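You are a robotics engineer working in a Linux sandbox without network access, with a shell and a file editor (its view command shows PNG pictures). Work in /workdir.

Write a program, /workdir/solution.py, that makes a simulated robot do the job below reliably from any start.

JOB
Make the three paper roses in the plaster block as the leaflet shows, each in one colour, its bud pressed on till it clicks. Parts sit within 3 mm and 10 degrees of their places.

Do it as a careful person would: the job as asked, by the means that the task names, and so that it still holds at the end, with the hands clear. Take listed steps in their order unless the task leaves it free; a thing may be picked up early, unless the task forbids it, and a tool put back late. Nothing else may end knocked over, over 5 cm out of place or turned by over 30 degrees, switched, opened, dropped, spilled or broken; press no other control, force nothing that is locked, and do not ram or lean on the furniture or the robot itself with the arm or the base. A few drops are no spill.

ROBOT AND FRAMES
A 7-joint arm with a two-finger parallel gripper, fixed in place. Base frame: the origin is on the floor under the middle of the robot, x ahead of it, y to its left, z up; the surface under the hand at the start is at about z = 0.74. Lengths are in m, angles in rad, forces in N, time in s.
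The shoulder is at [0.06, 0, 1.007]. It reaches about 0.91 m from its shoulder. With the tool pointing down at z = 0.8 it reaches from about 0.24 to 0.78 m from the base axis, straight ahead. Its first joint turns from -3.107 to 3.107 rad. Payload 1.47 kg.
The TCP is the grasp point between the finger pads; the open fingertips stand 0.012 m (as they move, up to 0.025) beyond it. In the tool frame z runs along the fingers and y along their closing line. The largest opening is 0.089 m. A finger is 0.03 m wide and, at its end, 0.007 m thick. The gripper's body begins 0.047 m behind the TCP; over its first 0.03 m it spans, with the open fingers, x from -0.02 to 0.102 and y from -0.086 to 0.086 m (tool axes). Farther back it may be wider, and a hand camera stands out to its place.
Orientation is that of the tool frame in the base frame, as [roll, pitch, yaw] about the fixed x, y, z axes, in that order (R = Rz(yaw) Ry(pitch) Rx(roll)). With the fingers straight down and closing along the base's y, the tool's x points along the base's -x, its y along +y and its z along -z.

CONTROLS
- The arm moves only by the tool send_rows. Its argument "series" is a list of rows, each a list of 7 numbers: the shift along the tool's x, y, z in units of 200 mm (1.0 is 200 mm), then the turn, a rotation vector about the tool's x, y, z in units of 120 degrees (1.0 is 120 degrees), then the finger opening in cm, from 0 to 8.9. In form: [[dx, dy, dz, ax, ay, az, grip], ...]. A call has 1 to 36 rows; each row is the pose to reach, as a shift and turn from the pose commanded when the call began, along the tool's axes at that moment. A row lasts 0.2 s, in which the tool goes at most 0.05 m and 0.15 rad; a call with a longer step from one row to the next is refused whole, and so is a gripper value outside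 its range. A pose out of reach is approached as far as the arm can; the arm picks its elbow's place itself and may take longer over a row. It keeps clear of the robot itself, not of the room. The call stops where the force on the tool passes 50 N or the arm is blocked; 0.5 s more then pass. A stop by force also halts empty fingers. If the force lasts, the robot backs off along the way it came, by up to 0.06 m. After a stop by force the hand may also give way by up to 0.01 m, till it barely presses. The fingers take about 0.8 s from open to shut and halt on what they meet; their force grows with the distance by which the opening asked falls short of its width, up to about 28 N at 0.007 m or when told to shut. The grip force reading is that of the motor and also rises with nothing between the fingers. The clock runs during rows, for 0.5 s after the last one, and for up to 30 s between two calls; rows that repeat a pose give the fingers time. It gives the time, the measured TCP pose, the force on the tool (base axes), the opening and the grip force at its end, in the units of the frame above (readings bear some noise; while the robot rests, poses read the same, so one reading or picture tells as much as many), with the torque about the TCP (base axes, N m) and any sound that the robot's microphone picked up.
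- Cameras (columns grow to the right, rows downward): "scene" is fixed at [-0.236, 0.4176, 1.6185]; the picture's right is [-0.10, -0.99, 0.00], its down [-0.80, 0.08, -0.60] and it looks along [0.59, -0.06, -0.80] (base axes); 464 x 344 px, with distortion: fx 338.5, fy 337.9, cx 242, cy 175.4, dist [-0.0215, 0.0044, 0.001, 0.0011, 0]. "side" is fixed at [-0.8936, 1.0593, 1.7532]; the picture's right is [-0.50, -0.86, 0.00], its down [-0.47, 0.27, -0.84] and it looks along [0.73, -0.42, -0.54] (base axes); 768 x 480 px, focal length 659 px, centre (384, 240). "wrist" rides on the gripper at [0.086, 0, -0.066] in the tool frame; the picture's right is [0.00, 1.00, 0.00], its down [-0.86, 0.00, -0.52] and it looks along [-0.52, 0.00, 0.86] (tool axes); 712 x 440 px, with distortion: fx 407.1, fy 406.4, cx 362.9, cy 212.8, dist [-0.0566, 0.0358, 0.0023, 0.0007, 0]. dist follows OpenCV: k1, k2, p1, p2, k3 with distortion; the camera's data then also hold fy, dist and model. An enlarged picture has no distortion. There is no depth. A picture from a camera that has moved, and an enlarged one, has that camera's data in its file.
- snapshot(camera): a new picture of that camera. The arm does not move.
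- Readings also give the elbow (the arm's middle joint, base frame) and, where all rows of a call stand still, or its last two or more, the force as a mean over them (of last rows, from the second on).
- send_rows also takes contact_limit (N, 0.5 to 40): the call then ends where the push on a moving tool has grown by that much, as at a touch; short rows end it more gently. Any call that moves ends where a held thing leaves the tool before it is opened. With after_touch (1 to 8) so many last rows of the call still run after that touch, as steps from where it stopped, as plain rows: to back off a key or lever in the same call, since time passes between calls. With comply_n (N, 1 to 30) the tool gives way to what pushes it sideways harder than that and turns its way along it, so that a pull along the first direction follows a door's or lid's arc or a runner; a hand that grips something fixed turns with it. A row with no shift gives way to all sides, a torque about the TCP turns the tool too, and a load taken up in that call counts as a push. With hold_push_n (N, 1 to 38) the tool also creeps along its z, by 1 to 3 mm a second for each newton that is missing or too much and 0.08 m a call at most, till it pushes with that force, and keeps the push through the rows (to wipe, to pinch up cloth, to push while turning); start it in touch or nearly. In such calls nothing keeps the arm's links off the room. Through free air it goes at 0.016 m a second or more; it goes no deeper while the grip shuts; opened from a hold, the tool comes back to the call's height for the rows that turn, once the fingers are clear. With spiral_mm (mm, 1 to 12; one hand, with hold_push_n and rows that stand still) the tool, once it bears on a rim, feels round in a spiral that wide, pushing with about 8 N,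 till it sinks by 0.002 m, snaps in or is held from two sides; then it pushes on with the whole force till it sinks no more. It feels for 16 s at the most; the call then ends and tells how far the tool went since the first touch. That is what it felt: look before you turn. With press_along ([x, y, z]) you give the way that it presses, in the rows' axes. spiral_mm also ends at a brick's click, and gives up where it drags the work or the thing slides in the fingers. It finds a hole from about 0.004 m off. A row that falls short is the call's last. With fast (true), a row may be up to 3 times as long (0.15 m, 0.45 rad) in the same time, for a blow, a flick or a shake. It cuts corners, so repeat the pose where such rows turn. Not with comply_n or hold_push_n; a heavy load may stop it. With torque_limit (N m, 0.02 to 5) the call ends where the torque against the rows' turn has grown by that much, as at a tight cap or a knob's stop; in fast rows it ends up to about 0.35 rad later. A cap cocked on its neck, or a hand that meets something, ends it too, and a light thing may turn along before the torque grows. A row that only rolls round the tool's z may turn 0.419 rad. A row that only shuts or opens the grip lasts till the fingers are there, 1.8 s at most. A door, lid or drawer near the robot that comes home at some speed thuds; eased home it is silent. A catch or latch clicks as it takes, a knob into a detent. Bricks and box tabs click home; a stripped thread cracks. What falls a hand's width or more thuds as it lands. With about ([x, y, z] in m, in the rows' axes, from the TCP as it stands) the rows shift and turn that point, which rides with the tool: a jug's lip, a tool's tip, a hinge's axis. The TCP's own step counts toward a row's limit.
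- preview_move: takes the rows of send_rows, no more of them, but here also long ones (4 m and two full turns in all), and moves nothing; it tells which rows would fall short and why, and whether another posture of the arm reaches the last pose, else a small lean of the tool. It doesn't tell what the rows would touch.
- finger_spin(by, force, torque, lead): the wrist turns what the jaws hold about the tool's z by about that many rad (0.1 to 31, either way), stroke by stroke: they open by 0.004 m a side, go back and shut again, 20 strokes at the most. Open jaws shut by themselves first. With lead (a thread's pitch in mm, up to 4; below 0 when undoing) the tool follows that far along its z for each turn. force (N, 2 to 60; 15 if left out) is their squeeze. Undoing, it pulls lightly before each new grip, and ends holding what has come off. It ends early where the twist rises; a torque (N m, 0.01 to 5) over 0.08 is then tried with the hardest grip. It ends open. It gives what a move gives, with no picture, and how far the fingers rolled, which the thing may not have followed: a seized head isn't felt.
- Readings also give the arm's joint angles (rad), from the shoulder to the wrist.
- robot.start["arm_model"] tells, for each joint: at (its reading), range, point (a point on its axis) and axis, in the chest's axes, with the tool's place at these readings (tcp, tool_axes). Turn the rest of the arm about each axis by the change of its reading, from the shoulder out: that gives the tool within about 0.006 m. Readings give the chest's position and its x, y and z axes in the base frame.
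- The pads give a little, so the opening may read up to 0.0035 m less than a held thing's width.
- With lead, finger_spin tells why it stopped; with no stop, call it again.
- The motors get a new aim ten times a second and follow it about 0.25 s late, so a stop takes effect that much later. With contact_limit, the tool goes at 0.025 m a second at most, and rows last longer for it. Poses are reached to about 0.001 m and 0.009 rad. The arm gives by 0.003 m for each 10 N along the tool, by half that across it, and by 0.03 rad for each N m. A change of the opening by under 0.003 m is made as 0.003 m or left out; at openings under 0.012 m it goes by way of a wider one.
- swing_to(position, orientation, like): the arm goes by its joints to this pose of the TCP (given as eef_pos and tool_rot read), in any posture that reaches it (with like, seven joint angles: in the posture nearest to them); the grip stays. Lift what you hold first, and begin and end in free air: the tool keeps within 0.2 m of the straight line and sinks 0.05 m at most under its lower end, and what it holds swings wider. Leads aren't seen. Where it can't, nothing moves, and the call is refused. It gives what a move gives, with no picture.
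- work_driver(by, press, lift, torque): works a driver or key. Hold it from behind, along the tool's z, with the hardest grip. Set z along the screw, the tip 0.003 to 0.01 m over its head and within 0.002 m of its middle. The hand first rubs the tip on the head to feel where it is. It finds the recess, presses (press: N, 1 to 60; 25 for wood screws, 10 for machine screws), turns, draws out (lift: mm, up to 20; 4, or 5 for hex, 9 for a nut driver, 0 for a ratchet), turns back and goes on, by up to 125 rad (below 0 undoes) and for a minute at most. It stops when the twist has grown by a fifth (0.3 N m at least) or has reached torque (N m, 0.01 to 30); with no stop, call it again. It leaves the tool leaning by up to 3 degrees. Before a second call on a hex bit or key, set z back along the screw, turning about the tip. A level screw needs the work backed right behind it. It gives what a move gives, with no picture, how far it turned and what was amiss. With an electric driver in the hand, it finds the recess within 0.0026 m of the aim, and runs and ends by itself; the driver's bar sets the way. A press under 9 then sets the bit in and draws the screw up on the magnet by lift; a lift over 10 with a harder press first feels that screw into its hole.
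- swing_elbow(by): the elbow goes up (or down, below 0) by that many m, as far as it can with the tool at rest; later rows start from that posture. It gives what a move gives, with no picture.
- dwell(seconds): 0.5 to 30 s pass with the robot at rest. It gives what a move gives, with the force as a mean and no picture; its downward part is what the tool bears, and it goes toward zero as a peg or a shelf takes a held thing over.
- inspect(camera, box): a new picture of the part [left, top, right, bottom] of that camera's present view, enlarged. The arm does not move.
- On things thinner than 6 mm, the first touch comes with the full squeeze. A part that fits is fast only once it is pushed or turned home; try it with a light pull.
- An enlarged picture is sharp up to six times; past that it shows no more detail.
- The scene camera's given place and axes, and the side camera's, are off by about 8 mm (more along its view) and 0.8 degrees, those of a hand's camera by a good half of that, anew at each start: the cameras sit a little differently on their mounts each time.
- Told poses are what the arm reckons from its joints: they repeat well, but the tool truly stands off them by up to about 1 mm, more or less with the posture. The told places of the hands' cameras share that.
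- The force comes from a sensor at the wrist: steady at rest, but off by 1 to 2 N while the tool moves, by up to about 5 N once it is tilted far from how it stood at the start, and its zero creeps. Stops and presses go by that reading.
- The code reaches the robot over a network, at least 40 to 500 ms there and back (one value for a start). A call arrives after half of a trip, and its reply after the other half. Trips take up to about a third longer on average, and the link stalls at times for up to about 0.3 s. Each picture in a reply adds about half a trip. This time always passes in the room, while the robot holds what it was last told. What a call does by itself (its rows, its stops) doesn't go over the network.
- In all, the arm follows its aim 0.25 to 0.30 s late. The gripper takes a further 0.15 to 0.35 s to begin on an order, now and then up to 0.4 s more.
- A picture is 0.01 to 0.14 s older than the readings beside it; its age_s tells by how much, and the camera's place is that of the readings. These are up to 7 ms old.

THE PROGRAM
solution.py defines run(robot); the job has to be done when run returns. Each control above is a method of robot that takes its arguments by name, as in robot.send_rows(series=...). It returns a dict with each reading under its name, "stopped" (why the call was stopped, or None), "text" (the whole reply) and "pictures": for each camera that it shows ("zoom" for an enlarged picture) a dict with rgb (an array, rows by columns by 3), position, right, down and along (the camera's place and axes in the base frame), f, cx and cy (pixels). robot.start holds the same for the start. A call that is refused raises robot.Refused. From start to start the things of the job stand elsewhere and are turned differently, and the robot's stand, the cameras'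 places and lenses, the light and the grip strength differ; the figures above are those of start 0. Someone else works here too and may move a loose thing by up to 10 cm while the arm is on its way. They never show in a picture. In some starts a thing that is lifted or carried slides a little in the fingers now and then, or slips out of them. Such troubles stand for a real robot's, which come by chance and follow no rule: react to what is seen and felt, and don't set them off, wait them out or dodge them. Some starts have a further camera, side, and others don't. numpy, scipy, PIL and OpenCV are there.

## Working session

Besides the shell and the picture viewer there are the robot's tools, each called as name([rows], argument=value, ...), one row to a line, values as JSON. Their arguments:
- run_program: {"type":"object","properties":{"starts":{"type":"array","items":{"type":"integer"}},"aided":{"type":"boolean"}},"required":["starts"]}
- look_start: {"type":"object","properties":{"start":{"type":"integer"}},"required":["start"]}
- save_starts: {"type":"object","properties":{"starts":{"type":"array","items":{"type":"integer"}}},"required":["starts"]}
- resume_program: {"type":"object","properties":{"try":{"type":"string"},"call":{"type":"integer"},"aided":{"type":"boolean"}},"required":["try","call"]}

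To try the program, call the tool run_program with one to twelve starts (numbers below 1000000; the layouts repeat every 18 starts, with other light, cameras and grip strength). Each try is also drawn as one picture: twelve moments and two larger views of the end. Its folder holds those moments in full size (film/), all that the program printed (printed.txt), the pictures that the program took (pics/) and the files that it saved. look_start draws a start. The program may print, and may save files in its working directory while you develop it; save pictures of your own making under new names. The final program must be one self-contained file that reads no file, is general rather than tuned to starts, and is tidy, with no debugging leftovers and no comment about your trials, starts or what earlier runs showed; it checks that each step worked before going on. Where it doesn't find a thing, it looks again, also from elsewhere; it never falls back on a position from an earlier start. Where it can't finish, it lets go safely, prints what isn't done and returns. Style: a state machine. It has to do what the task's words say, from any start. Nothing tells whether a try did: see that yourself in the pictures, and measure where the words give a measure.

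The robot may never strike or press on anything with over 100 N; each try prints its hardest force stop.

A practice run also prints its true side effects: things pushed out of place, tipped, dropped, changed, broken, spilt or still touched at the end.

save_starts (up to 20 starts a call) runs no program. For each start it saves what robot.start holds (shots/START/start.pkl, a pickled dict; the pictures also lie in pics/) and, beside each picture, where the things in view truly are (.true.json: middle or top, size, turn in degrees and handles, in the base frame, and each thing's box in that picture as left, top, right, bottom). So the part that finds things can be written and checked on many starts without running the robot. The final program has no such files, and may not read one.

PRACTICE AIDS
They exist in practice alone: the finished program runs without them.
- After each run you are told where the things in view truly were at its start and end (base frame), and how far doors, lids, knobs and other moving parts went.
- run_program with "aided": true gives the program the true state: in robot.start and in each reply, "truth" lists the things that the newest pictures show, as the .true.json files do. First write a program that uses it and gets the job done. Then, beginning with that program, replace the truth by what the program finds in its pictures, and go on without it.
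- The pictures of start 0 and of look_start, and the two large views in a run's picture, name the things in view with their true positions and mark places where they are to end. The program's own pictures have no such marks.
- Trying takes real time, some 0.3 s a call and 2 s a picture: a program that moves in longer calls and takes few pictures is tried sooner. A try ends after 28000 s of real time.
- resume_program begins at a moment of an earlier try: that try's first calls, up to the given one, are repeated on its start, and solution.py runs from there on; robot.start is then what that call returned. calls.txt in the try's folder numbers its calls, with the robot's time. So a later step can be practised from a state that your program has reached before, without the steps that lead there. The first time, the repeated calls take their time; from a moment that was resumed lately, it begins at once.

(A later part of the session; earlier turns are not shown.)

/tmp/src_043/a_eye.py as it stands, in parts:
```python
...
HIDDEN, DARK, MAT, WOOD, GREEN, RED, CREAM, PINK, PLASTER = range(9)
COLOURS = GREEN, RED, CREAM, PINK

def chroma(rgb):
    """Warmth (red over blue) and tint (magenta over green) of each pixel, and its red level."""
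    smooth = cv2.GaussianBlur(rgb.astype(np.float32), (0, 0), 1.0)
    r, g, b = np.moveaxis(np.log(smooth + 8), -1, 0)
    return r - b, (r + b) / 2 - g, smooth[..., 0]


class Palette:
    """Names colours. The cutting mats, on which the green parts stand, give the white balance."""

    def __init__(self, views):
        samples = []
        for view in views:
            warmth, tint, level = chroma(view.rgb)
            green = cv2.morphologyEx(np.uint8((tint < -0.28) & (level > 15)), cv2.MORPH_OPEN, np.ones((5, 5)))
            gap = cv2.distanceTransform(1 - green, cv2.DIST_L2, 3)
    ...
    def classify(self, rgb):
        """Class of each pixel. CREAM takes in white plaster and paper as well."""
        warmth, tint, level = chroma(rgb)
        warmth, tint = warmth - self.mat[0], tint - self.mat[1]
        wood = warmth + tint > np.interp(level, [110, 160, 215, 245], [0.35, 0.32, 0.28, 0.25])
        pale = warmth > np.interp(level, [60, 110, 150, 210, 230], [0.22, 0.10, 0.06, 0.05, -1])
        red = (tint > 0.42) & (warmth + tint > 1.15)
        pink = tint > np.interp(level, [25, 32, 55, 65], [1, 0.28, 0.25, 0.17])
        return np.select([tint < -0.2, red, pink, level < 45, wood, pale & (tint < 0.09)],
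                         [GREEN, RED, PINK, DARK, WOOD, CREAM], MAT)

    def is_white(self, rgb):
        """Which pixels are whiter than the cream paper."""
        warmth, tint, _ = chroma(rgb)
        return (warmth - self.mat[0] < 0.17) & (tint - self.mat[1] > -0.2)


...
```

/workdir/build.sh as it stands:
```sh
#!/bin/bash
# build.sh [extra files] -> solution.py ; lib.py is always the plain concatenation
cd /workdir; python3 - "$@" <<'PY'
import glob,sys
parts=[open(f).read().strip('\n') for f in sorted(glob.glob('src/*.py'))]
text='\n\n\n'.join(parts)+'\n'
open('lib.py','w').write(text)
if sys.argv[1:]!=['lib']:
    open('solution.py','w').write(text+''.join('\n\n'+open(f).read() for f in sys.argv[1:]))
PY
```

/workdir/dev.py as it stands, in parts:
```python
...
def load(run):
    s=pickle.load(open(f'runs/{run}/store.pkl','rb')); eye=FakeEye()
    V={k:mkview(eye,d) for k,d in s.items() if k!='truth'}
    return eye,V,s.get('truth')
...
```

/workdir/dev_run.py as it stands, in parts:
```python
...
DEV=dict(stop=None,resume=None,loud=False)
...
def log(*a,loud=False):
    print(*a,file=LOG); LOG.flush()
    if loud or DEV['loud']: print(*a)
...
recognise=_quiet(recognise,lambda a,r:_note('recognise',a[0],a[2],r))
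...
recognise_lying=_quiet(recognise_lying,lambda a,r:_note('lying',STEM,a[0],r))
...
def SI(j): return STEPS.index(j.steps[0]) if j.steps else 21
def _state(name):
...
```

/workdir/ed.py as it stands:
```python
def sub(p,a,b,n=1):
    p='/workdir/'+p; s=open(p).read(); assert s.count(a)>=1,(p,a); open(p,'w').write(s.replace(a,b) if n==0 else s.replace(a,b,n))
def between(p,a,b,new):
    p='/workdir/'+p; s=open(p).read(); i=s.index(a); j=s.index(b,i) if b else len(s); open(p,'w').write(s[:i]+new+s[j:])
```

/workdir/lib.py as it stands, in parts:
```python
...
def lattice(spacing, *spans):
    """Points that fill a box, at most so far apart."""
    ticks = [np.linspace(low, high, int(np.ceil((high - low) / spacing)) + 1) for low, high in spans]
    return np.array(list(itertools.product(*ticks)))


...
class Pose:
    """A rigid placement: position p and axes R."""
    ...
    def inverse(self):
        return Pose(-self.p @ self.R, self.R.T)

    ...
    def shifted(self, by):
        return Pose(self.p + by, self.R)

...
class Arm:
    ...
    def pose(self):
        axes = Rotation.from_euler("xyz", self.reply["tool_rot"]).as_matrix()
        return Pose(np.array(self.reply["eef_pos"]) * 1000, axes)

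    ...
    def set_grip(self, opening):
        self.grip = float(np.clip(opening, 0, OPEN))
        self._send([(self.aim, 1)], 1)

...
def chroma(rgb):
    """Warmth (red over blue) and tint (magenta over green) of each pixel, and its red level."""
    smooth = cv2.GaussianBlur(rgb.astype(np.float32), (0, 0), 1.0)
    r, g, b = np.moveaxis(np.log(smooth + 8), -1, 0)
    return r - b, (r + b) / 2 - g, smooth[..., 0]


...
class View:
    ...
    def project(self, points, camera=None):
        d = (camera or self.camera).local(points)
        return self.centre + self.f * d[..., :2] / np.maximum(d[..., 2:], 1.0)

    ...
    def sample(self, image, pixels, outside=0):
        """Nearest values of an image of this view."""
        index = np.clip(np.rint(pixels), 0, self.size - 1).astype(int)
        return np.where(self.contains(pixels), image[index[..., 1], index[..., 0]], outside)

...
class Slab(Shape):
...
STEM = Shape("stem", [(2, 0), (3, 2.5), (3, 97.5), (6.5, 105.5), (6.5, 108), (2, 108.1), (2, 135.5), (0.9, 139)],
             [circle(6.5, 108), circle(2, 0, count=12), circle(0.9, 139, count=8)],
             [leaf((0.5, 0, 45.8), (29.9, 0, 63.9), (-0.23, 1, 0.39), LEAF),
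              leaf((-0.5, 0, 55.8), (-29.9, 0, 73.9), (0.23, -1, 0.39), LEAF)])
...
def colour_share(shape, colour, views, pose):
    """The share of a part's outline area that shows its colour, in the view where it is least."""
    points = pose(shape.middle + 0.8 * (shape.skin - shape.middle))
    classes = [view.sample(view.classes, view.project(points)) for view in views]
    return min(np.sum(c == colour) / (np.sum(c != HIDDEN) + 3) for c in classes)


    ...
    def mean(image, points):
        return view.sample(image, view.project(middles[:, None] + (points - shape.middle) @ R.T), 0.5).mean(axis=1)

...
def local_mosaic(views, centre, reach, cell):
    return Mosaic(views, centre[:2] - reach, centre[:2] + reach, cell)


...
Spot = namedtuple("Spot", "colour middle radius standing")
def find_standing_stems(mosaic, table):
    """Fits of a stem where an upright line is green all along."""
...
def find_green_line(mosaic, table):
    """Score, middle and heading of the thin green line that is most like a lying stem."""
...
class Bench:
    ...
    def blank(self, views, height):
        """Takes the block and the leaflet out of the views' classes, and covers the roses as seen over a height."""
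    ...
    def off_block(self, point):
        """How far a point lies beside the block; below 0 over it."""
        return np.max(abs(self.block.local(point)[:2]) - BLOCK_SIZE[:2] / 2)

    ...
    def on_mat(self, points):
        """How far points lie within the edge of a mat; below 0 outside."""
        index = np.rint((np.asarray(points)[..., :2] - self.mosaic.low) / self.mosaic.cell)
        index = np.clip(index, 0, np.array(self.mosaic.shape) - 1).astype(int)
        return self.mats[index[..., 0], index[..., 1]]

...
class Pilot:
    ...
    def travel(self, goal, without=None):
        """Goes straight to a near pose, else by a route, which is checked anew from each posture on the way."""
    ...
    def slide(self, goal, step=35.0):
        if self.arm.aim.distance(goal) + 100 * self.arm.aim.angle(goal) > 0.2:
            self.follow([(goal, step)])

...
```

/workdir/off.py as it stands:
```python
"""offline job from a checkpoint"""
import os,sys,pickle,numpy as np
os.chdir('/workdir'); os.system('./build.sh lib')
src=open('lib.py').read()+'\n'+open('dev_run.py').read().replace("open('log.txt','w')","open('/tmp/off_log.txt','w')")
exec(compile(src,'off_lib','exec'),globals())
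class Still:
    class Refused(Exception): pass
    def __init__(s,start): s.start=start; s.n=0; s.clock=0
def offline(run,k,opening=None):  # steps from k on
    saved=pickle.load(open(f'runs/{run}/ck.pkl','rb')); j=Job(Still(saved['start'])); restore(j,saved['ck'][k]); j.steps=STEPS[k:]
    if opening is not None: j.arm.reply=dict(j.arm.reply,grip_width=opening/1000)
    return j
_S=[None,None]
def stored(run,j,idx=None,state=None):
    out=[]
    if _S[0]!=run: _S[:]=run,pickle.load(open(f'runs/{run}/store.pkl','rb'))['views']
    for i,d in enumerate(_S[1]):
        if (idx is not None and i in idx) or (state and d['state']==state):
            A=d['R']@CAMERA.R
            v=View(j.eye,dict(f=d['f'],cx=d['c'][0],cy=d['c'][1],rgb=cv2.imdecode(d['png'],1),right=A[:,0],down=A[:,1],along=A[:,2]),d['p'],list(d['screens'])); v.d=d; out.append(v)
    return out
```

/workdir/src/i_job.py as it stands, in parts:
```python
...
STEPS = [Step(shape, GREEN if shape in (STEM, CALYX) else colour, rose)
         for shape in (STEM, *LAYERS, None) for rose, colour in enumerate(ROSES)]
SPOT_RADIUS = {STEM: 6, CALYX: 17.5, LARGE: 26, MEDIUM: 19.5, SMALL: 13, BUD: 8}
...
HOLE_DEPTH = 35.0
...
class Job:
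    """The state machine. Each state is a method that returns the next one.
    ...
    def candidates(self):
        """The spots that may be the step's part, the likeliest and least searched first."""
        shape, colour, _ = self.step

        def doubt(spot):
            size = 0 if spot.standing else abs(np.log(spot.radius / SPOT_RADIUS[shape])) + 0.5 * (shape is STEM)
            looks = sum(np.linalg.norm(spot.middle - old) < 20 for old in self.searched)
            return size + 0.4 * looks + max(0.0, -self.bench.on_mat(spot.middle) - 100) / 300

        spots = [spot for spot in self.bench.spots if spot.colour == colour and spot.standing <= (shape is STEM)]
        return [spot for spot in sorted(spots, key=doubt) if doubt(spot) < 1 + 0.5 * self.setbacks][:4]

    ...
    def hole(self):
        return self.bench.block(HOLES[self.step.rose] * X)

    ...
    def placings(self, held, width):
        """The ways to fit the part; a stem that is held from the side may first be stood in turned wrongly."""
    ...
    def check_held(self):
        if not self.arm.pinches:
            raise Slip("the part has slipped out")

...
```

```bash
cd /workdir; sed -n '/^7:grasp large ring 1 call 1542/,/^8:locate/p' runs/033_start43/log.txt | grep -v "swing\|fit block\|stems turn" | cut -c1-170 | head -36;  sed -n '/^7:grasp large ring 1 call 1542/,/^8:locate/p' runs/033_start43/log.txt | grep  "spots\|recogn" | cut -c1-230 | head -14
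```

```text
7:grasp large ring 1 call 1542 t 2487 real 3624
   choose_grasp (0.1s) cost 2.3 open 69 in part: [ 7.6   7.6  -7.94] tilt 58.0 spin -135.0 tool [415.82 377.39 765.74] tilt 122.2 spin -82.0
   1543 send_ 2  p [366.  317.7 913.8] w 69.6/0 F [ 0.3  0.2 -1. ]  
   1544 send_ 5  p [421.3 339.3 790.1] w 69.6/0 F [ 0.8  0.2 -1.4]  
   1545 picture #515
   fit large ring #[515] sup 0.83 det 0.82 n 95 [414.59 388.08 758.14] tilt 179.8 spin 8.1 moved [0.25 0.05 0.38] 0.2deg
   1546 send_ 2  p [418.8 356.6 779. ] w 69.6/0 F [ 0.8  0.3 -1.5]  
   1547 send_ 9 {'contact_limit': 4} p [415.7 377.3 766.3] w 69.6/0 F [ 0.5  0.5 -1.4]  
   1548 send_ 2  p [415.6 377.4 766.3] w 53.2/16 F [ 0.7  0.5 -1.3]  
   1549 send_ 8  p [422.1 330.9 805.4] w 46.3/0 F [ 0.6  0.6 -1.3] stopped in row 8: the held thing left the tool; the commanded pose is now the measured one 
SETBACK 7:grasp large ring call 1549: stopped in row 8: the held thing left the tool; the commanded pose is now the measured one
7:recover large ring 1 call 1549 t 2500 real 3642
   1550 send_ 9  p [421.5 330.7 885.1] w 46.3/0 F [ 0.7  0.5 -1.5]  
7:set_down large ring 1 call 1550 t 2503 real 3645
   1551 send_ 3  p [422.5 330.1 955.1] w 46.3/0 F [ 0.7  0.4 -1.3]  
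   1555 send_ 3  p [159.  538.9 821.5] w 46.3/0 F [-1.1  0.1 -1. ]  
   1556 send_ 21 {'contact_limit': 2.5} p [159.2 538.9 780.5] w 46.3/0 F [-1.1  0.1 -0.7]  
   1557 send_ 6  p [159.3 539.  830.5] w 46.3/0 F [-1.   0.2 -0.8]  
   1558 send_ 2  p [159.2 539.  830.3] w 87.6/0 F [-1.   0.1 -0.4]  
7:survey large ring 1 call 1558 t 2520 real 3663
   1559 send_ 5  p [158.6 539.  956.3] w 87.6/0 F [-1.2  0.3 -0.4]  
   1563 send_ 2  p [  64.9 -562.8 1109.2] w 87.6/0 F [ 0.1  0.3 -0.8]  
   1564 picture #516
   1565 send_ 5  p [ 191.1 -547.5 1108.7] w 87.6/0 F [ 0.2  0.3 -1. ]  
   1566 picture #517
   1567 send_ 5  p [ 311.2 -503.5 1108.9] w 87.6/0 F [ 0.1  0.4 -0.9]  
   1568 picture #518
   1569 send_ 5  p [ 418.4 -433.8 1108.6] w 87.6/0 F [ 0.3  0.2 -1. ]  
   1570 picture #519
   1571 send_ 5  p [ 506.8 -342.  1108.6] w 87.6/0 F [ 0.2  0.2 -0.8]  
   1572 picture #520
   1573 send_ 5  p [ 571.5 -233.3 1109. ] w 87.6/0 F [ 0.2  0.6 -0.8]  
   1574 picture #521
   1575 send_ 5  p [ 610.9 -111.9 1108.9] w 87.6/0 F [ 0.2  0.5 -0.7]  
   1576 picture #522
   1577 send_ 5  p [ 622.3   15.3 1108.9] w 87.6/0 F [ 0.3  0.2 -0.6]  
   spots [(4, 226, 412, 13, ''), (5, 578, 164, 19, ''), (5, 130, 390, 10, ''), (5, 646, 30, 7, ''), (6, 448, 126, 21, ''), (6, 968, -94, 20, ''), (6, 590, 368, 13, ''), (6, 424, 342, 13, ''), (6, 980, -66, 7, ''), (6, 426, 362, 6,
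   recognise large ring #[531, 532] sup 0.30 det 0.76 n 270 [446.91 129.21 744.97] tilt 26.7 spin 38.6 
   recognise large ring #[533, 534] sup 0.30 det 0.39 n 223 [599.83 377.59 754.37] tilt 101.7 spin 46.2 
   recognise large ring #[535, 536] sup 0.84 det 0.77 n 200 [417.18 339.84 757.93] tilt 179.8 spin -28.1 
   recognise large ring #[537, 538] sup 0.12 det 0.56 n 262 [ 989.09 -122.33  764.48] tilt 55.0 spin 14.5 
   spots [(4, 224, 410, 12, ''), (5, 580, 166, 19, ''), (5, 128, 390, 11, ''), (5, 644, 30, 7, ''), (6, 448, 126, 22, ''), (6, 590, 370, 13, ''), (7, 536, 230, 25, ''), (7, 154, 806, 16, ''), (7, 648, 78, 13, ''), (7, 480, 264, 8,
   recognise large ring #[554, 555] sup 0.31 det 0.54 n 288 [450.66 130.27 734.36] tilt 29.0 spin -4.7 
   recognise large ring #[556, 557] sup 0.30 det 0.44 n 227 [580.87 360.54 739.74] tilt 100.5 spin 44.3 
   recognise large ring #[558, 559] sup 0.28 det 0.66 n 224 [343.56 415.26 864.37] tilt 94.9 spin 47.1 
   spots [(4, 224, 410, 14, ''), (5, 580, 164, 19, ''), (5, 128, 390, 11, ''), (5, 646, 30, 7, ''), (6, 416, 344, 24, ''), (6, 448, 126, 21, ''), (6, 590, 370, 14, ''), (7, 534, 230, 27, ''), (7, 152, 806, 15, ''), (7, 648, 78, 14
   recognise large ring #[575, 576] sup 0.86 det 0.83 n 197 [417.5  339.83 757.87] tilt 179.8 spin -118.5 
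   recognise large ring #[577, 578] sup 0.32 det 0.76 n 270 [447.01 129.17 745.3 ] tilt 26.3 spin -5.0 
   recognise large ring #[579, 580] sup 0.11 det 0.43 n 267 [249.94 378.66 736.66] tilt 64.3 spin 3.2 
   recognise large ring #[581, 582] sup 0.21 det 0.82 n 146 [265.79 395.05 745.47] tilt 67.7 spin 28.1 
```

```bash
cd /workdir; cat > t_cls.py <<'E'
from off import *
run=sys.argv[1]; k=int(sys.argv[2]); idx=list(map(int,sys.argv[3:]))
j=offline(run,k); V=stored(run,j,idx=idx); st=j.step
COL=np.uint8([(0,0,0),(60,60,60),(160,140,120),(60,130,190),(0,200,0),(0,0,230),(200,255,255),(255,100,255),(255,255,255)])
ims=[]
for v in V:
    f=[x for x in v.d['fits'] if x[0]==st.shape.name][0]; pose=Pose(f[1],f[2])
    j.bench.blank([v],j.bench.table+18)
    pts=pose(st.shape.middle+.8*(st.shape.skin-st.shape.middle)); px=v.project(pts); c=v.sample(v.classes,px)
    w,t,l=chroma(v.rgb); w=w-j.eye.palette.mat[0]; t=t-j.eye.palette.mat[1]
    print(np.bincount(c,minlength=9),colour_share(st.shape,st.colour,[v],pose),*[np.percentile(v.sample(x,px),[10,50,90]) for x in (w,t,l)])
    ims.append(cv2.resize(np.vstack([v.rgb[...,::-1],COL[v.classes]]),(340,600),interpolation=0))
cv2.imwrite('v/a.png',np.hstack(ims))
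E
python3 t_cls.py 033_start43 7 535 536 575 576
```

```text
[  0   0   0 129   0   0  67   0   0] 0.33668341708542715 [0.22 0.22 0.25] [-0.    0.04  0.04] [210.78 254.55 254.98]
[ 0  0  0 97  0  0 99  0  0] 0.49748743718592964 [0.2  0.22 0.22] [-0.    0.03  0.04] [225.18 252.   254.92]
[  0   0   0   5   0   0 191   0   0] 0.9597989949748744 [0.18 0.18 0.22] [-0.    0.01  0.01] [208.28 234.96 242.92]
[  0   0   0 111   0   0  85   0   0] 0.4271356783919598 [0.21 0.22 0.25] [-0.    0.03  0.04] [204.99 254.11 254.99]
```

View /workdir/v/a.png

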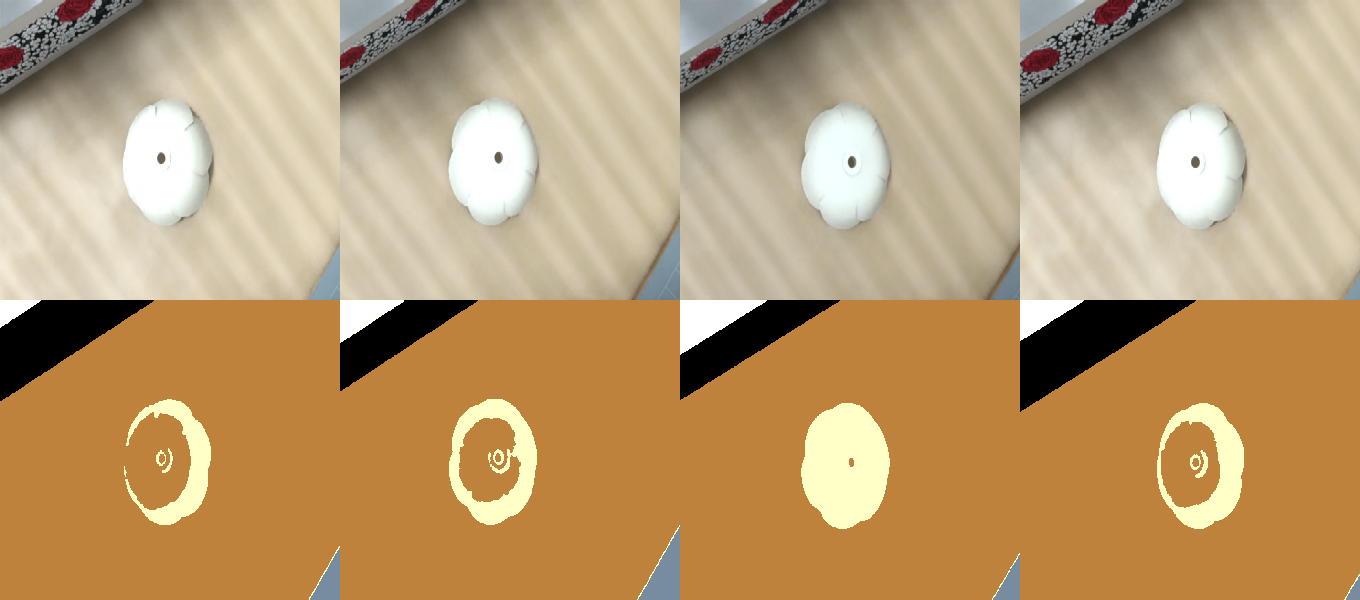

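```bash
cd /workdir; python3 - <<'E'
from ed import *
between('src/a_eye.py','def chroma(rgb):','class Palette','''def chroma(rgb):
    """Warmth (red over blue) and tint (magenta over green) of each pixel, and its red level."""
    smooth = cv2.GaussianBlur(rgb.astype(np.float32), (0, 0), 1.0)
    r, g, b = np.moveaxis(np.log(smooth + 8), -1, 0)
    return r - b, (r + b) / 2 - g, smooth[..., 0]


def glare(rgb):
    """Which pixels are too bright to show a colour."""
    return cv2.inRange(cv2.GaussianBlur(rgb, (0, 0), 1.0), (232, 232, 232), (255, 255, 255)) > 0


''')
sub('src/a_eye.py','''        return np.select([tint < -0.2, red, pink, level < 45, wood, pale & (tint < 0.09)],
                         [GREEN, RED, PINK, DARK, WOOD, CREAM], MAT)''','''        return np.select([glare(rgb), tint < -0.2, red, pink, level < 45, wood, pale & (tint < 0.09)],
                         [CREAM, GREEN, RED, PINK, DARK, WOOD, CREAM], MAT)''')
sub('src/a_eye.py','''        return (warmth - self.mat[0] < 0.17) & (tint - self.mat[1] > -0.2)''','''        return (warmth - self.mat[0] < 0.17) & (tint - self.mat[1] > -0.2) | glare(rgb)''')
E
cat > t_aud.py <<'E'
from off import *
import glob
COL=np.uint8([(0,0,0),(60,60,60),(160,140,120),(60,130,190),(0,200,0),(0,0,230),(200,255,255),(255,100,255),(255,255,255)])
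res=[]; ims=[]
for run in sorted(sum((glob.glob(f'runs/{p}*') for p in sys.argv[1:]),[])):
    run=run[5:]
    try: j=offline(run,0)
    except Exception: continue
    S=pickle.load(open(f'runs/{run}/store.pkl','rb'))['views']
    idx=[i for i,d in enumerate(S) if d['state'].endswith(':locate') and d['fits'] and d['fits'][0][3]>.7 and d['fits'][0][0]!='stem']
    for v in stored(run,j,idx=set(idx)):
        st=STEPS[int(v.d['state'].split(':')[0])]; f=v.d['fits'][0]; pose=Pose(f[1],f[2])
        s=colour_share(st.shape,st.colour,[v],pose); res.append((st.colour,s))
        if s<.75:
            pts=pose(st.shape.middle+.8*(st.shape.skin-st.shape.middle)); px=v.project(pts); c=v.sample(v.classes,px)
            w,t,l=chroma(v.rgb); w=w-j.eye.palette.mat[0]; t=t-j.eye.palette.mat[1]
            print(run,v.d['state'],'%.2f'%s,np.bincount(c,minlength=9),*[np.percentile(v.sample(x,px),[10,50,90]) for x in (w,t,l)])
            x,y=np.int32(px.mean(0)); r=int(np.ptp(px,axis=0).max()*.9); cut=lambda im:cv2.resize(cv2.getRectSubPix(np.ascontiguousarray(im),(2*r,2*r),(float(x),float(y))),(140,140))
            ims.append(np.vstack([cut(v.rgb[...,::-1]),cut(COL[v.classes])]))
res=np.array(res)
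for c in COLOURS: print(c,(res[:,0]==c).sum(),np.percentile(res[res[:,0]==c,1],[0,1,5,50]))
while len(ims)%10: ims.append(ims[0]*0)
if ims: cv2.imwrite('v/a.png',np.vstack([np.hstack(ims[i:i+10]) for i in range(0,len(ims),10)]))
E
timeout 560 python3 t_aud.py 030 032 033 043 2>&1 | cut -c1-170 | tail -45
```

```text
4 426 [0.8  0.89 0.9  0.92]
5 410 [0.9  0.9  0.91 0.94]
6 420 [0.88 0.92 0.92 0.96]
7 272 [0.92 0.92 0.93 0.96]
```

```bash
cd /workdir; python3 - <<'E'
from ed import *
between('src/i_job.py','    def candidates(self):','    def hole(self):','''    def candidates(self):
        """The spots that may be the step's part, the likeliest and least searched first; at last the roses' heads."""
        bench, (shape, colour, _) = self.bench, self.step

        def doubt(spot):
            size = 0 if spot.standing else abs(np.log(spot.radius / SPOT_RADIUS[shape])) + 0.5 * (shape is STEM)
            looks = sum(np.linalg.norm(spot.middle - old) < 20 for old in self.searched)
            return size + 0.4 * looks + max(0.0, -bench.on_mat(spot.middle) - 100) / 300

        spots = [spot for spot in bench.spots if spot.colour == colour and spot.standing <= (shape is STEM)]
        spots = [spot for spot in sorted(spots, key=doubt) if doubt(spot) < 1 + 0.5 * self.setbacks][:4]
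        if colour != GREEN and self.setbacks % 4 == 2:
            spots += [Spot(colour, bench.block([x, 0, STEM.height - HOLE_DEPTH]), 0, False) for x in range(-80, 81, 40)]
        return spots

    def identify(self, spot):
        """The pose of the step's part if the views show it at or near a spot."""
        shape, colour, _ = self.step
        mosaic, table = local_mosaic(self.views, spot.middle, shape.field, 1.0), self.bench.table
        if shape is STEM:
            fits = find_standing_stems(mosaic, table)
            fits = fits or [recognise_lying(self.views, *find_green_line(mosaic, table)[1:])]
            found = min(fits, key=lambda found: np.linalg.norm(found.pose(STEM.middle) - spot.middle))
            return found.pose if min(found.support, found.detail) > 0.5 else None
        heights = (4, 110 if self.bench.off_block(spot.middle) < 40 else 32) if spot.radius else (115, 180)
        middles = [*spot.middle[:2], table] + lattice(4, (-32, 32), (-32, 32), heights)
        found = recognise(shape, colour, self.views, middles)
        right = found.support > 0.55 and colour_share(shape, colour, self.views, found.pose) > 0.6
        return found.pose if right else None

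''')
E
cat > inj2.py <<'E'
# forced drops over a neighbour: DEV['nb']={step:(rose,offset)}
_align=Job.align; _done=set()
def align(j):
    k=SI(j); a=j.arm
    if k in DEV['nb'] and k not in _done:
        _done.add(k); r,off=DEV['nb'][k]
        p=j.bench.roses[r][0].pose(STEM.height*Z)+j.bench.block.R@np.array(off,float)
        w=j.placings(j.held,a.opening)[0]; tool=Pose(p,w.pose.R)*j.held.inverse()
        j.pilot.travel(tool.shifted(25*Z)); j.pilot.slide(tool); g=a.grip; a.set_grip(g+24); a.set_grip(g); log('INJECTED',k); j.check_held()
    return _align(j)
Job.align=align; _state('align')
E
python3 ck.py 043_start56; echo "DEV['resume']=('043_start56',9); DEV['stop']=15; TRIES=8; DEV['nb']={9:(1,(8,5,20)),11:(1,(10,-4,22)),12:(1,(-12,6,25)),14:(1,(14,0,25))}" > /tmp/opt.py; ./build.sh dev_run.py inj2.py /tmp/opt.py
```

```text
{0: 46, 1: 81, 2: 111, 3: 143, 4: 173, 5: 204, 6: 236, 7: 267, 8: 295, 9: 329, 10: 362, 11: 393, 12: 426, 13: 454, 14: 484, 15: 515, 16: 557, 17: 599, 18: 642, 19: 686, 20: 700, 21: 704}
```

resume_program(try="043_start56", call=329)

```text
start 56: the program ran to its end; ended at 1882 s after 908 calls; force stops 0; side effects: none; picture: runs/044_start56/film.png
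truly, at the start (base frame, m): plaster block middle [0.486, -0.044, 0.765], turned 18.0 degrees; rose stem middle [0.543, 0.355, 0.815], turned -95.0 degrees; green calyx middle [0.44, 0.274, 0.763], turned -95.0 degrees; red large petal ring middle [0.409, 0.147, 0.755], turned 90.0 degrees; red medium petal ring middle [0.599, -0.282, 0.752], turned 169.0 degrees; red small petal ring middle [0.312, 0.397, 0.756], turned -34.0 degrees; rose stem middle [0.528, 0.176, 0.815], turned -95.0 degrees; green calyx middle [0.338, 0.192, 0.763], turned -95.0 degrees; cream large petal ring middle [0.535, 0.266, 0.767], turned -95.0 degrees; cream medium petal ring middle [0.297, -0.267, 0.756], turned -8.0 degrees; cream small petal ring middle [0.4, -0.325, 0.756], turned -162.0 degrees; rose stem middle [0.522, -0.218, 0.815], turned -80.0 degrees; green calyx middle [0.554, -0.395, 0.763], turned -80.0 degrees; pink large petal ring middle [0.402, -0.405, 0.755], turned -175.0 degrees; pink medium petal ring middle [0.283, 0.314, 0.752], turned -72.0 degrees; pink small petal ring middle [0.334, -0.353, 0.756], turned 145.0 degrees
truly, at the end (base frame, m): plaster block middle [0.486, -0.044, 0.765], turned 18.0 degrees; rose stem middle [0.485, -0.043, 0.825], turned -162.0 degrees; green calyx middle [0.565, -0.021, 0.868], turned -161.0 degrees; red large petal ring middle [0.565, -0.021, 0.877], turned 48.0 degrees; red medium petal ring middle [0.565, -0.021, 0.883], turned 79.0 degrees; red small petal ring middle [0.565, -0.021, 0.888], turned 48.0 degrees; rose stem middle [0.41, -0.069, 0.824], turned -161.0 degrees; green calyx middle [0.485, -0.042, 0.868], turned -161.0 degrees; cream large petal ring middle [0.485, -0.042, 0.877], turned 168.0 degrees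; cream medium petal ring middle [0.484, -0.042, 0.883], turned -162.0 degrees; cream small petal ring middle [0.485, -0.042, 0.888], turned 109.0 degrees; rose stem middle [0.563, -0.02, 0.825], turned -161.0 degrees; green calyx middle [0.411, -0.07, 0.868], turned -161.0 degrees; pink large petal ring middle [0.41, -0.07, 0.877], turned -132.0 degrees; pink medium petal ring middle [0.411, -0.069, 0.883], turned 138.0 degrees; pink small petal ring middle [0.411, -0.07, 0.888], turned -131.0 degrees
SETBACK 9:align medium ring call 351: the part has slipped out
SETBACK 9:verify medium ring call 411: the part is not on its place
SETBACK 11:align medium ring call 553: the part has slipped out
SETBACK 11:verify medium ring call 614: the part is not on its place
SETBACK 12:align small ring call 718: the part has slipped out
SETBACK 12:verify small ring call 773: the part is not on its place
SETBACK 12:grasp small ring call 828: the part is no longer where it was
SETBACK 12:verify small ring call 877: the part is not on its place
SETBACK 12:locate small ring call 920: the part is not to be seen
SETBACK 12:verify small ring call 967: the part is not on its place
SETBACK 14:align small ring call 1096: the part has slipped out
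END left 6 calls 1237 pictures 331 t 1881 real 2276 cpu 205
```

```bash
cd /workdir; grep -v "send_\|swing\|picture #\|fit block\|stems turn\|spots\|bring\|measure_held\|spike\|:insert\|:release\|:recover" runs/044_start56/log.txt | sed -n '/^12:locate/,/^13:locate/p' | cut -c1-150 | head -64;  grep -v "send_\|swing\|picture #\|fit block\|stems turn\|spots\|bring\|measure_held\|spike\|:insert\|:release\|:recover" runs/044_start56/log.txt | sed -n '/SETBACK 9:verify/,/^9:align/p;/SETBACK 11:verify/,/^11:align/p' | cut -c1-150
```

```text
12:locate small ring 0 call 701 t 1083 real 944
   recognise small ring #[131, 132] sup 0.90 det 0.94 n 284 [312.51 396.94 744.92] tilt 0.3 spin 25.3 
12:grasp small ring 0 call 705 t 1087 real 952
   choose_grasp (0.8s) cost 0.0 open 42 in part: [ 0.    0.   38.52] tilt 180.0 spin -30.0 tool [312.59 396.75 783.85] tilt 179.7 spin -9.4
   fit small ring #[133] sup 0.81 det 0.73 n 171 [311.93 396.15 744.82] tilt 0.7 spin 25.5 moved [-0.53 -0.62 -0.51] 1.0deg
   held small ring #[134] sup 0.76 det 0.52 n 142 [311.92 396.43 799.69] tilt 1.4 spin 26.0 moved [ 0.23 -0.31 -0.03] 1.2deg
12:align small ring 0 call 713 t 1101 real 974
INJECTED 12
SETBACK 12:align small ring call 718: the part has slipped out
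12:set_down small ring 0 call 719 t 1114 real 995
12:survey small ring 0 call 725 t 1129 real 1012
12:locate small ring 0 call 762 t 1172 real 1083
   recognise small ring #[152, 153] sup 0.33 det 0.37 n 268 [ 371.56 -216.62  748.97] tilt 57.0 spin -9.6 
12:verify small ring 0 call 768 t 1187 real 1102
   recognise small ring #[154, 155] sup 0.35 det 0.55 n 188 [566.61 -21.65 878.61] tilt 94.2 spin 69.0 
SETBACK 12:verify small ring call 773: the part is not on its place
12:survey small ring 0 call 774 t 1203 real 1123
12:locate small ring 0 call 810 t 1243 real 1191
   recognise small ring #[173, 174] sup 0.35 det 0.49 n 271 [ 374.76 -216.88  741.97] tilt 61.5 spin -20.2 
   recognise small ring #[175, 176] sup 0.30 det 0.51 n 190 [537.08 -26.56 884.01] tilt 100.7 spin 94.5 
   recognise small ring #[177, 178] sup 0.62 det 0.20 n 182 [501.   -46.6  922.06] tilt 177.9 spin 52.3 
12:grasp small ring 0 call 825 t 1277 real 1247
   choose_grasp (0.3s) cost 2.0 open 42 in part: [ -0.     2.42 -10.03] tilt 33.0 spin 90.0 tool [500.91 -48.68 932.17] tilt 148.9 spin 88.9
   fit small ring #[179] sup 0.20 det 0.01 n 97 [501.41 -45.31 922.81] tilt 177.4 spin 48.5 moved [0.45 1.2  0.75] 2.5deg
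SETBACK 12:grasp small ring call 828: the part is no longer where it was
12:survey small ring 0 call 829 t 1289 real 1260
12:locate small ring 0 call 866 t 1329 real 1330
   recognise small ring #[197, 198] sup 0.34 det 0.45 n 274 [ 370.85 -215.57  743.88] tilt 55.9 spin -2.7 
12:verify small ring 0 call 872 t 1342 real 1350
   recognise small ring #[199, 200] sup 0.36 det 0.51 n 169 [558.88 -16.59 897.81] tilt 99.1 spin 9.0 
SETBACK 12:verify small ring call 877: the part is not on its place
12:survey small ring 0 call 878 t 1359 real 1373
12:locate small ring 0 call 914 t 1397 real 1435
   recognise small ring #[218, 219] sup 0.34 det 0.42 n 265 [ 371.45 -216.35  748.07] tilt 59.6 spin 47.5 
SETBACK 12:locate small ring call 920: the part is not to be seen
12:survey small ring 0 call 921 t 1415 real 1460
12:locate small ring 0 call 956 t 1451 real 1526
   recognise small ring #[237, 238] sup 0.36 det 0.45 n 270 [ 375.18 -216.54  743.11] tilt 61.6 spin 41.4 
12:verify small ring 0 call 962 t 1464 real 1548
   recognise small ring #[239, 240] sup 0.37 det 0.54 n 208 [565.33 -18.38 882.95] tilt 130.7 spin 30.0 
SETBACK 12:verify small ring call 967: the part is not on its place
12:survey small ring 0 call 968 t 1481 real 1576
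12:locate small ring 0 call 1004 t 1522 real 1644
   recognise small ring #[258, 259] sup 0.33 det 0.28 n 303 [ 369.82 -214.09  736.51] tilt 43.4 spin 28.8 
   recognise small ring #[260, 261] sup 0.32 det 0.78 n 175 [585.65 -28.95 870.87] tilt 99.3 spin 59.8 
   recognise small ring #[262, 263] sup 0.87 det 0.91 n 284 [502.48 -49.88 883.12] tilt 7.3 spin -9.8 
12:grasp small ring 0 call 1019 t 1556 real 1703
   choose_grasp (0.8s) cost 2.5 open 42 in part: [ 0.    0.   41.02] tilt 180.0 spin -150.0 tool [500.42 -45.08 923.8 ] tilt 172.7 spin -93.8
   fit small ring #[264] sup 0.79 det 0.71 n 171 [503.3  -49.84 883.01] tilt 8.1 spin -9.7 moved [ 0.68  0.13 -0.13] 1.0deg
   held small ring #[265] sup 0.76 det 0.62 n 144 [503.59 -49.88 938.22] tilt 8.3 spin -10.0 moved [ 0.11 -0.74 -0.49] 0.6deg
12:align small ring 0 call 1028 t 1572 real 1732
12:align small ring 0 call 1028 t 1572 real 1732
   seek medium ring #[266, 267] sup 0.88 det 0.81 n 272 [562.28 -18.97 872.89] tilt 0.3 spin -161.8 moved [ 0.07 -0.05  0.18] 0.5deg
   held small ring #[268] sup 0.86 det 0.88 n 145 [562.25 -19.03 913.48] tilt 0.2 spin 169.1 moved [-0.27  0.23 -0.37] 0.5deg
12:verify small ring 0 call 1042 t 1596 real 1775
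   seek small ring #[269, 270] sup 0.90 det 0.86 n 322 [564.13 -20.2  877.49] tilt 2.4 spin 168.6 moved [ 2.3  -1.66 -0.43] 2.4deg
13:locate small ring 1 call 1046 t 1599 real 1781
SETBACK 9:verify medium ring call 411: the part is not on its place
9:survey medium ring 0 call 412 t 630 real 195
9:locate medium ring 0 call 448 t 670 real 259
   recognise medium ring #[44, 45] sup 0.26 det 0.60 n 241 [324.11 393.82 747.34] tilt 82.5 spin 24.8 
   recognise medium ring #[46, 47] sup 0.22 det 0.67 n 221 [ 356.93 -210.71  746.2 ] tilt 83.0 spin 15.5 
   recognise medium ring #[48, 49] sup 0.31 det 0.49 n 302 [561.99 -17.99 878.57] tilt 31.5 spin 52.4 
   recognise medium ring #[50, 51] sup 0.26 det 0.78 n 242 [544.81 -41.02 885.11] tilt 77.9 spin 8.8 
   recognise medium ring #[52, 53] sup 0.90 det 0.91 n 305 [478.26 -55.83 881.43] tilt 28.9 spin 13.5 
9:grasp medium ring 0 call 472 t 725 real 348
   choose_grasp (0.9s) cost 0.3 open 56 in part: [ 0.    0.   37.22] tilt 180.0 spin -180.0 tool [468.4  -70.87 914.02] tilt 151.1 spin 100.0
   fit medium ring #[54] sup 0.73 det 0.93 n 163 [479.26 -55.43 882.08] tilt 29.6 spin 13.4 moved [0.85 0.38 0.6 ] 0.9deg
   held medium ring #[55] sup 0.88 det 0.91 n 129 [478.62 -55.57 936.53] tilt 29.4 spin 13.5 moved [-0.29  0.26 -0.53] 0.3deg
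9:align medium ring 0 call 481 t 742 real 374
SETBACK 11:verify medium ring call 614: the part is not on its place
11:survey medium ring 2 call 615 t 958 real 736
11:locate medium ring 2 call 652 t 1000 real 811
   recognise medium ring #[114, 115] sup 0.34 det 0.56 n 220 [ 347.52 -357.24  764.98] tilt 118.2 spin 48.7 
   recognise medium ring #[116, 117] sup 0.28 det 0.54 n 208 [ 561.32 -204.43  750.61] tilt 105.3 spin 42.9 
   recognise medium ring #[118, 119] sup 0.38 det 0.43 n 272 [561.91 -19.32 872.92] tilt 0.2 spin 18.3 
   recognise medium ring #[120, 121] sup 0.38 det 0.42 n 272 [562.07 -19.25 872.42] tilt 0.0 spin 18.3 
   recognise medium ring #[122, 123] sup 0.93 det 0.96 n 272 [471.01 -43.93 888.03] tilt 11.2 spin 18.8 
11:grasp medium ring 2 call 677 t 1047 real 879
   choose_grasp (0.9s) cost 0.3 open 56 in part: [ 0.    0.   37.22] tilt 180.0 spin -60.0 tool [463.98 -42.34 924.55] tilt 168.8 spin 75.7
   fit medium ring #[124] sup 0.87 det 0.93 n 161 [471.22 -44.02 887.92] tilt 11.3 spin 18.6 moved [ 0.2  -0.04 -0.12] 0.3deg
   held medium ring #[125] sup 0.91 det 0.91 n 131 [470.49 -44.06 943.45] tilt 11.0 spin 18.6 moved [-0.29 -0.09 -0.46] 0.4deg
11:align medium ring 2 call 686 t 1063 real 907
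```

```bash
cd /workdir; grep -v "send_\|swing\|picture #\|fit block\|stems turn\|bring\|measure_held\|spike\|:insert\|:release\|:recover\|:survey" runs/033_start47/log.txt | sed -n '/^5:locate/,/^6:locate/p' | cut -c1-150 | head -40
```

```text
5:locate calyx 2 call 307 t 487 real 796
   recognise calyx #[105, 106] sup 0.82 det 0.75 n 140 [448.22 360.81 810.44] tilt 144.2 spin 99.8 
5:grasp calyx 2 call 312 t 494 real 808
   choose_grasp (1.4s) None
5:drag calyx 2 call 312 t 494 real 809
SETBACK 5:drag calyx call 322: the part lay out of the fingers' reach
   spots [(5, 304, 514, 24, ''), (5, 608, 74, 20, ''), (5, 280, 700, 12, ''), (5, 632, 12, 6, ''), (6, 290, 634, 27, ''), (6, 724, 32, 21, ''), (6, 46
5:locate calyx 2 call 357 t 564 real 924
5:verify calyx 2 call 357 t 564 real 924
   recognise calyx #[122, 123] sup 0.24 det 0.48 n 192 [438.99 298.65 850.88] tilt 99.4 spin 23.6 
SETBACK 5:verify calyx call 362: the part is not on its place
   spots [(5, 306, 514, 24, ''), (5, 608, 74, 19, ''), (5, 278, 700, 12, ''), (5, 632, 14, 7, ''), (6, 294, 634, 28, ''), (6, 726, 32, 21, ''), (6, 46
5:locate calyx 2 call 395 t 619 real 1012
   recognise calyx #[139, 140] sup 0.82 det 0.75 n 135 [448.21 361.06 811.04] tilt 144.4 spin 97.2 
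5:grasp calyx 2 call 401 t 635 real 1031
   choose_grasp (1.3s) None
5:drag calyx 2 call 401 t 635 real 1032
SETBACK 5:drag calyx call 413: the part lay out of the fingers' reach
   spots [(5, 304, 514, 25, ''), (5, 608, 72, 20, ''), (5, 280, 700, 12, ''), (5, 632, 12, 7, ''), (6, 292, 634, 27, ''), (6, 726, 30, 21, ''), (6, 46
5:locate calyx 2 call 448 t 707 real 1151
5:verify calyx 2 call 448 t 707 real 1151
   recognise calyx #[156, 157] sup 0.26 det 0.45 n 216 [438.09 302.06 860.19] tilt 97.7 spin 72.3 
SETBACK 5:verify calyx call 453: the part is not on its place
   spots [(5, 306, 514, 24, ''), (5, 606, 74, 19, ''), (5, 280, 700, 12, ''), (5, 632, 14, 7, ''), (6, 290, 634, 27, ''), (6, 724, 32, 21, ''), (6, 46
5:locate calyx 2 call 486 t 765 real 1250
SETBACK 5:locate calyx call 486: the part is not to be seen
   spots [(5, 306, 514, 24, ''), (5, 608, 74, 20, ''), (5, 280, 700, 13, ''), (5, 632, 12, 7, ''), (6, 294, 634, 29, ''), (6, 726, 32, 21, ''), (6, 46
5:locate calyx 2 call 520 t 813 real 1335
   recognise calyx #[188, 189] sup 0.80 det 0.76 n 132 [448.63 361.66 811.55] tilt 144.2 spin 34.5 
5:grasp calyx 2 call 526 t 829 real 1361
   choose_grasp (1.2s) None
5:drag calyx 2 call 526 t 829 real 1362
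SETBACK 5:drag calyx call 535: the part lay out of the fingers' reach
   spots [(5, 304, 514, 25, ''), (5, 608, 72, 18, ''), (5, 278, 700, 12, ''), (5, 630, 14, 7, ''), (6, 292, 634, 27, ''), (6, 724, 30, 21, ''), (6, 46
5:locate calyx 2 call 571 t 902 real 1487
SETBACK 5:locate calyx call 571: the part is not to be seen
GAVE UP calyx 2
6:locate large ring 0 call 572 t 912 real 1499
```

```bash
cd /workdir; python3 - <<'E'
from ed import *
sub('src/i_job.py','''        if colour != GREEN and self.setbacks % 4 == 2:
            spots += [Spot(colour, bench.block([x, 0, STEM.height - HOLE_DEPTH]), 0, False) for x in range(-80, 81, 40)]
''','''        if shape is not STEM and self.setbacks and self.setbacks % 2 == 0:
            height = STEM.height - HOLE_DEPTH if colour != GREEN and self.setbacks % 4 else 12
            spots += [Spot(colour, bench.block([x, 0, height]), 0, False) for x in range(-100, 101, 40)]
''')
sub('src/i_job.py','the likeliest and least searched first; at last the roses\' heads."""','''the likeliest and least searched first.

        After setbacks, the roses' heads and the block's top under them are searched as well.
        """''')
sub('src/i_job.py','''        heights = (4, 110 if self.bench.off_block(spot.middle) < 40 else 32) if spot.radius else (115, 180)
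''','''        low = 4, 110 if self.bench.off_block(spot.middle) < 40 else 32
        heights = low if spot.middle[2] < table + 115 else (115, 180)
''')
E
./mk.sh "DEV['resume']=('033_start47',5); DEV['stop']=6; TRIES=6"; python3 ck.py 033_start47
```

```text
{0: 46, 1: 81, 2: 113, 3: 145, 4: 175, 5: 307, 6: 572, 7: 600, 9: 715, 10: 960, 12: 993, 13: 1022, 15: 1055, 16: 1101, 18: 1253, 19: 1258, 21: 1358}
```

resume_program(try="033_start47", call=307)

```text
start 47: the program ran to its end; ended at 962 s after 309 calls; force stops 0; side effects: none; picture: runs/045_start47/film.png
truly, at the start (base frame, m): plaster block middle [0.464, 0.374, 0.765], turned 69.0 degrees; rose stem middle [0.228, 0.694, 0.815], turned -47.0 degrees; green calyx middle [0.22, 0.563, 0.763], turned -47.0 degrees; red large petal ring middle [0.303, 0.513, 0.756], turned 88.0 degrees; red medium petal ring middle [0.607, 0.074, 0.756], turned -39.0 degrees; red small petal ring middle [0.277, 0.698, 0.756], turned 33.0 degrees; rose stem middle [0.351, 0.563, 0.815], turned -47.0 degrees; green calyx middle [0.213, 0.432, 0.763], turned -47.0 degrees; cream large petal ring middle [0.289, 0.628, 0.767], turned -47.0 degrees; cream medium petal ring middle [0.723, 0.032, 0.756], turned 135.0 degrees; cream small petal ring middle [0.468, 0.09, 0.756], turned 9.0 degrees; rose stem middle [0.626, 0.248, 0.815], turned -46.0 degrees; green calyx middle [0.752, 0.118, 0.763], turned -46.0 degrees; pink large petal ring middle [0.512, 0.193, 0.755], turned 11.0 degrees; pink medium petal ring middle [0.061, 0.62, 0.751], turned 124.0 degrees; pink small petal ring middle [0.546, 0.102, 0.756], turned -150.0 degrees
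truly, at the end (base frame, m): plaster block middle [0.464, 0.374, 0.765], turned 69.0 degrees; rose stem middle [0.436, 0.299, 0.824], turned -110.0 degrees; green calyx middle [0.493, 0.449, 0.868], turned 9.0 degrees; red large petal ring middle [0.303, 0.513, 0.756], turned 88.0 degrees; red medium petal ring middle [0.607, 0.074, 0.756], turned -39.0 degrees; red small petal ring middle [0.277, 0.698, 0.756], turned 33.0 degrees; rose stem middle [0.466, 0.375, 0.825], turned -164.0 degrees; green calyx middle [0.436, 0.299, 0.868], turned -50.0 degrees; cream large petal ring middle [0.289, 0.628, 0.767], turned -47.0 degrees; cream medium petal ring middle [0.723, 0.032, 0.756], turned 135.0 degrees; cream small petal ring middle [0.468, 0.09, 0.756], turned 9.0 degrees; rose stem middle [0.493, 0.449, 0.824], turned -110.0 degrees; green calyx middle [0.468, 0.377, 0.868], turned -109.0 degrees; pink large petal ring middle [0.512, 0.193, 0.755], turned 11.0 degrees; pink medium petal ring middle [0.061, 0.62, 0.751], turned 124.0 degrees; pink small petal ring middle [0.546, 0.102, 0.756], turned -150.0 degrees
SETBACK 5:shove calyx call 312: the fingers can't get at the part
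SETBACK 5:shove calyx call 359: the part lay out of the fingers' reach
SETBACK 5:shove calyx call 427: the part lay out of the fingers' reach
SETBACK 5:verify calyx call 471: the part is not on its place
END left 15 calls 616 pictures 117 t 962 real 736 cpu 68
```

```bash
cd /workdir; grep -v "send_\|swing\|picture #\|fit block\|bring\|measure_held\|spike\|:insert\|:release\|:recover\|:survey" runs/045_start47/log.txt | cut -c1-130 | head -60
```

```text
5:locate calyx 2 call 307 t 0 real 0
   recognise calyx #[0, 1] sup 0.83 det 0.76 n 140 [448.07 360.89 810.01] tilt 144.3 spin 99.7 
5:grasp calyx 2 call 312 t 494 real 10
   choose_grasp (1.0s) None
5:shove calyx 2 call 312 t 494 real 11
SETBACK 5:shove calyx call 312: the fingers can't get at the part
   stems turned [0, 0, 1]
   spots [(5, 306, 514, 24, ''), (5, 608, 72, 19, ''), (5, 280, 700, 12, ''), (5, 630, 16, 7, ''), (6, -74, 530, 27, ''), (6, 294,
5:locate calyx 2 call 349 t 543 real 89
   recognise calyx #[19, 20] sup 0.85 det 0.53 n 103 [447.98 361.11 811.38] tilt 143.1 spin 102.8 
5:grasp calyx 2 call 353 t 556 real 103
   choose_grasp (1.1s) None
5:shove calyx 2 call 353 t 556 real 104
SETBACK 5:shove calyx call 359: the part lay out of the fingers' reach
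   stems turned [0, 0, 1]
   spots [(5, 306, 514, 24, ''), (5, 608, 72, 19, ''), (5, 280, 702, 12, ''), (5, 630, 14, 7, ''), (6, 294, 634, 30, ''), (6, -88,
5:locate calyx 2 call 398 t 621 real 214
   recognise calyx #[38, 39] sup 0.00 det 0.00 n 0 [0. 0. 0.] tilt 0.0 spin 0.0 
   recognise calyx #[40, 41] sup 0.22 det 0.56 n 159 [466.71 400.17 841.06] tilt 51.1 spin 44.2 
   recognise calyx #[42, 43] sup 0.50 det 0.50 n 19 [446.07 382.66 809.71] tilt 92.9 spin 27.4 
   recognise calyx #[44, 45] sup 0.71 det 0.76 n 138 [447.35 366.47 811.45] tilt 141.3 spin 10.7 
5:grasp calyx 2 call 418 t 658 real 267
   choose_grasp (1.1s) None
5:shove calyx 2 call 418 t 658 real 268
SETBACK 5:shove calyx call 427: the part lay out of the fingers' reach
   stems turned [-1, 0, 0]
   spots [(5, 304, 514, 25, ''), (5, 608, 72, 19, ''), (5, 278, 700, 12, ''), (5, 630, 14, 7, ''), (6, 292, 634, 27, ''), (6, -120
5:locate calyx 2 call 466 t 729 real 382
5:verify calyx 2 call 466 t 729 real 382
   recognise calyx #[63, 64] sup 0.27 det 0.42 n 228 [438.37 301.05 864.8 ] tilt 93.9 spin 36.7 
SETBACK 5:verify calyx call 471: the part is not on its place
   stems turned [0, 0, 0]
   spots [(5, 306, 514, 24, ''), (5, 606, 74, 19, ''), (5, 280, 700, 12, ''), (5, 628, 16, 6, ''), (6, 290, 632, 27, ''), (6, -74,
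5:locate calyx 2 call 508 t 786 real 475
   recognise calyx #[82, 83] sup 0.00 det 0.00 n 0 [0. 0. 0.] tilt 0.0 spin 0.0 
   recognise calyx #[84, 85] sup 0.24 det 0.40 n 249 [455.3  399.79 737.58] tilt 69.5 spin 27.3 
   recognise calyx #[86, 87] sup 0.88 det 0.75 n 45 [445.39 379.79 811.21] tilt 138.1 spin -20.0 
   recognise calyx #[88, 89] sup 0.70 det 0.66 n 169 [445.91 380.61 810.58] tilt 138.9 spin -19.8 
5:grasp calyx 2 call 528 t 823 real 534
   choose_grasp (0.6s) makeshift cost 5.0 open 65 in part: [-12.34  12.34  -1.08] tilt 60.0 spin -45.0 tool [430.49 379.31 818.72]
   fit calyx #[90] sup 0.80 det 0.81 n 82 [446.46 379.34 811.2 ] tilt 139.2 spin -19.5 moved [ 0.56 -1.26  0.6 ] 0.4deg
5:set_down calyx 2 call 540 t 849 real 569
   stems turned [0, -53, 1]
   spots [(4, 126, 560, 17, ''), (5, 306, 514, 23, ''), (5, 608, 72, 20, ''), (5, 280, 700, 13, ''), (5, 630, 16, 7, ''), (6, 294,
5:locate calyx 2 call 586 t 913 real 666
   recognise calyx #[108, 109] sup 0.91 det 0.96 n 272 [128.06 559.67 744.7 ] tilt 0.2 spin 18.3 
5:grasp calyx 2 call 591 t 925 real 681
   choose_grasp (0.0s) cost 0.0 open 65 in part: [ 0.    0.   25.66] tilt 180.0 spin -30.0 tool [128.08 559.75 770.35] tilt 179.8 
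   fit calyx #[110] sup 0.87 det 0.92 n 136 [127.73 559.62 744.47] tilt 0.4 spin 18.2 moved [-0.32 -0.03 -0.23] 0.2deg
   held calyx #[111] sup 0.83 det 0.83 n 128 [127.47 559.26 798.72] tilt 0.5 spin 18.1 moved [-0.03 -0.38 -0.05] 0.5deg
5:align calyx 2 call 599 t 938 real 698
   seek stem #[112, 113] sup 0.68 det 0.87 n 640 [435.75 299.26 753.68] tilt 0.3 spin -110.2 moved [-0.51  0.12  0.61] 0.3deg
   held calyx #[114] sup 0.84 det 0.85 n 128 [435.76 298.83 913.14] tilt 0.2 spin -110.6 moved [-0.02  0.09 -0.08] 0.2deg
5:verify calyx 2 call 612 t 959 real 730
   seek calyx #[115, 116] sup 0.85 det 0.76 n 272 [436.45 298.82 861.12] tilt 0.8 spin -110.4 moved [-0.38 -0.12 -0.72] 0.8deg
END left 15 calls 616 pictures 117 t 962 real 736 cpu 68
```

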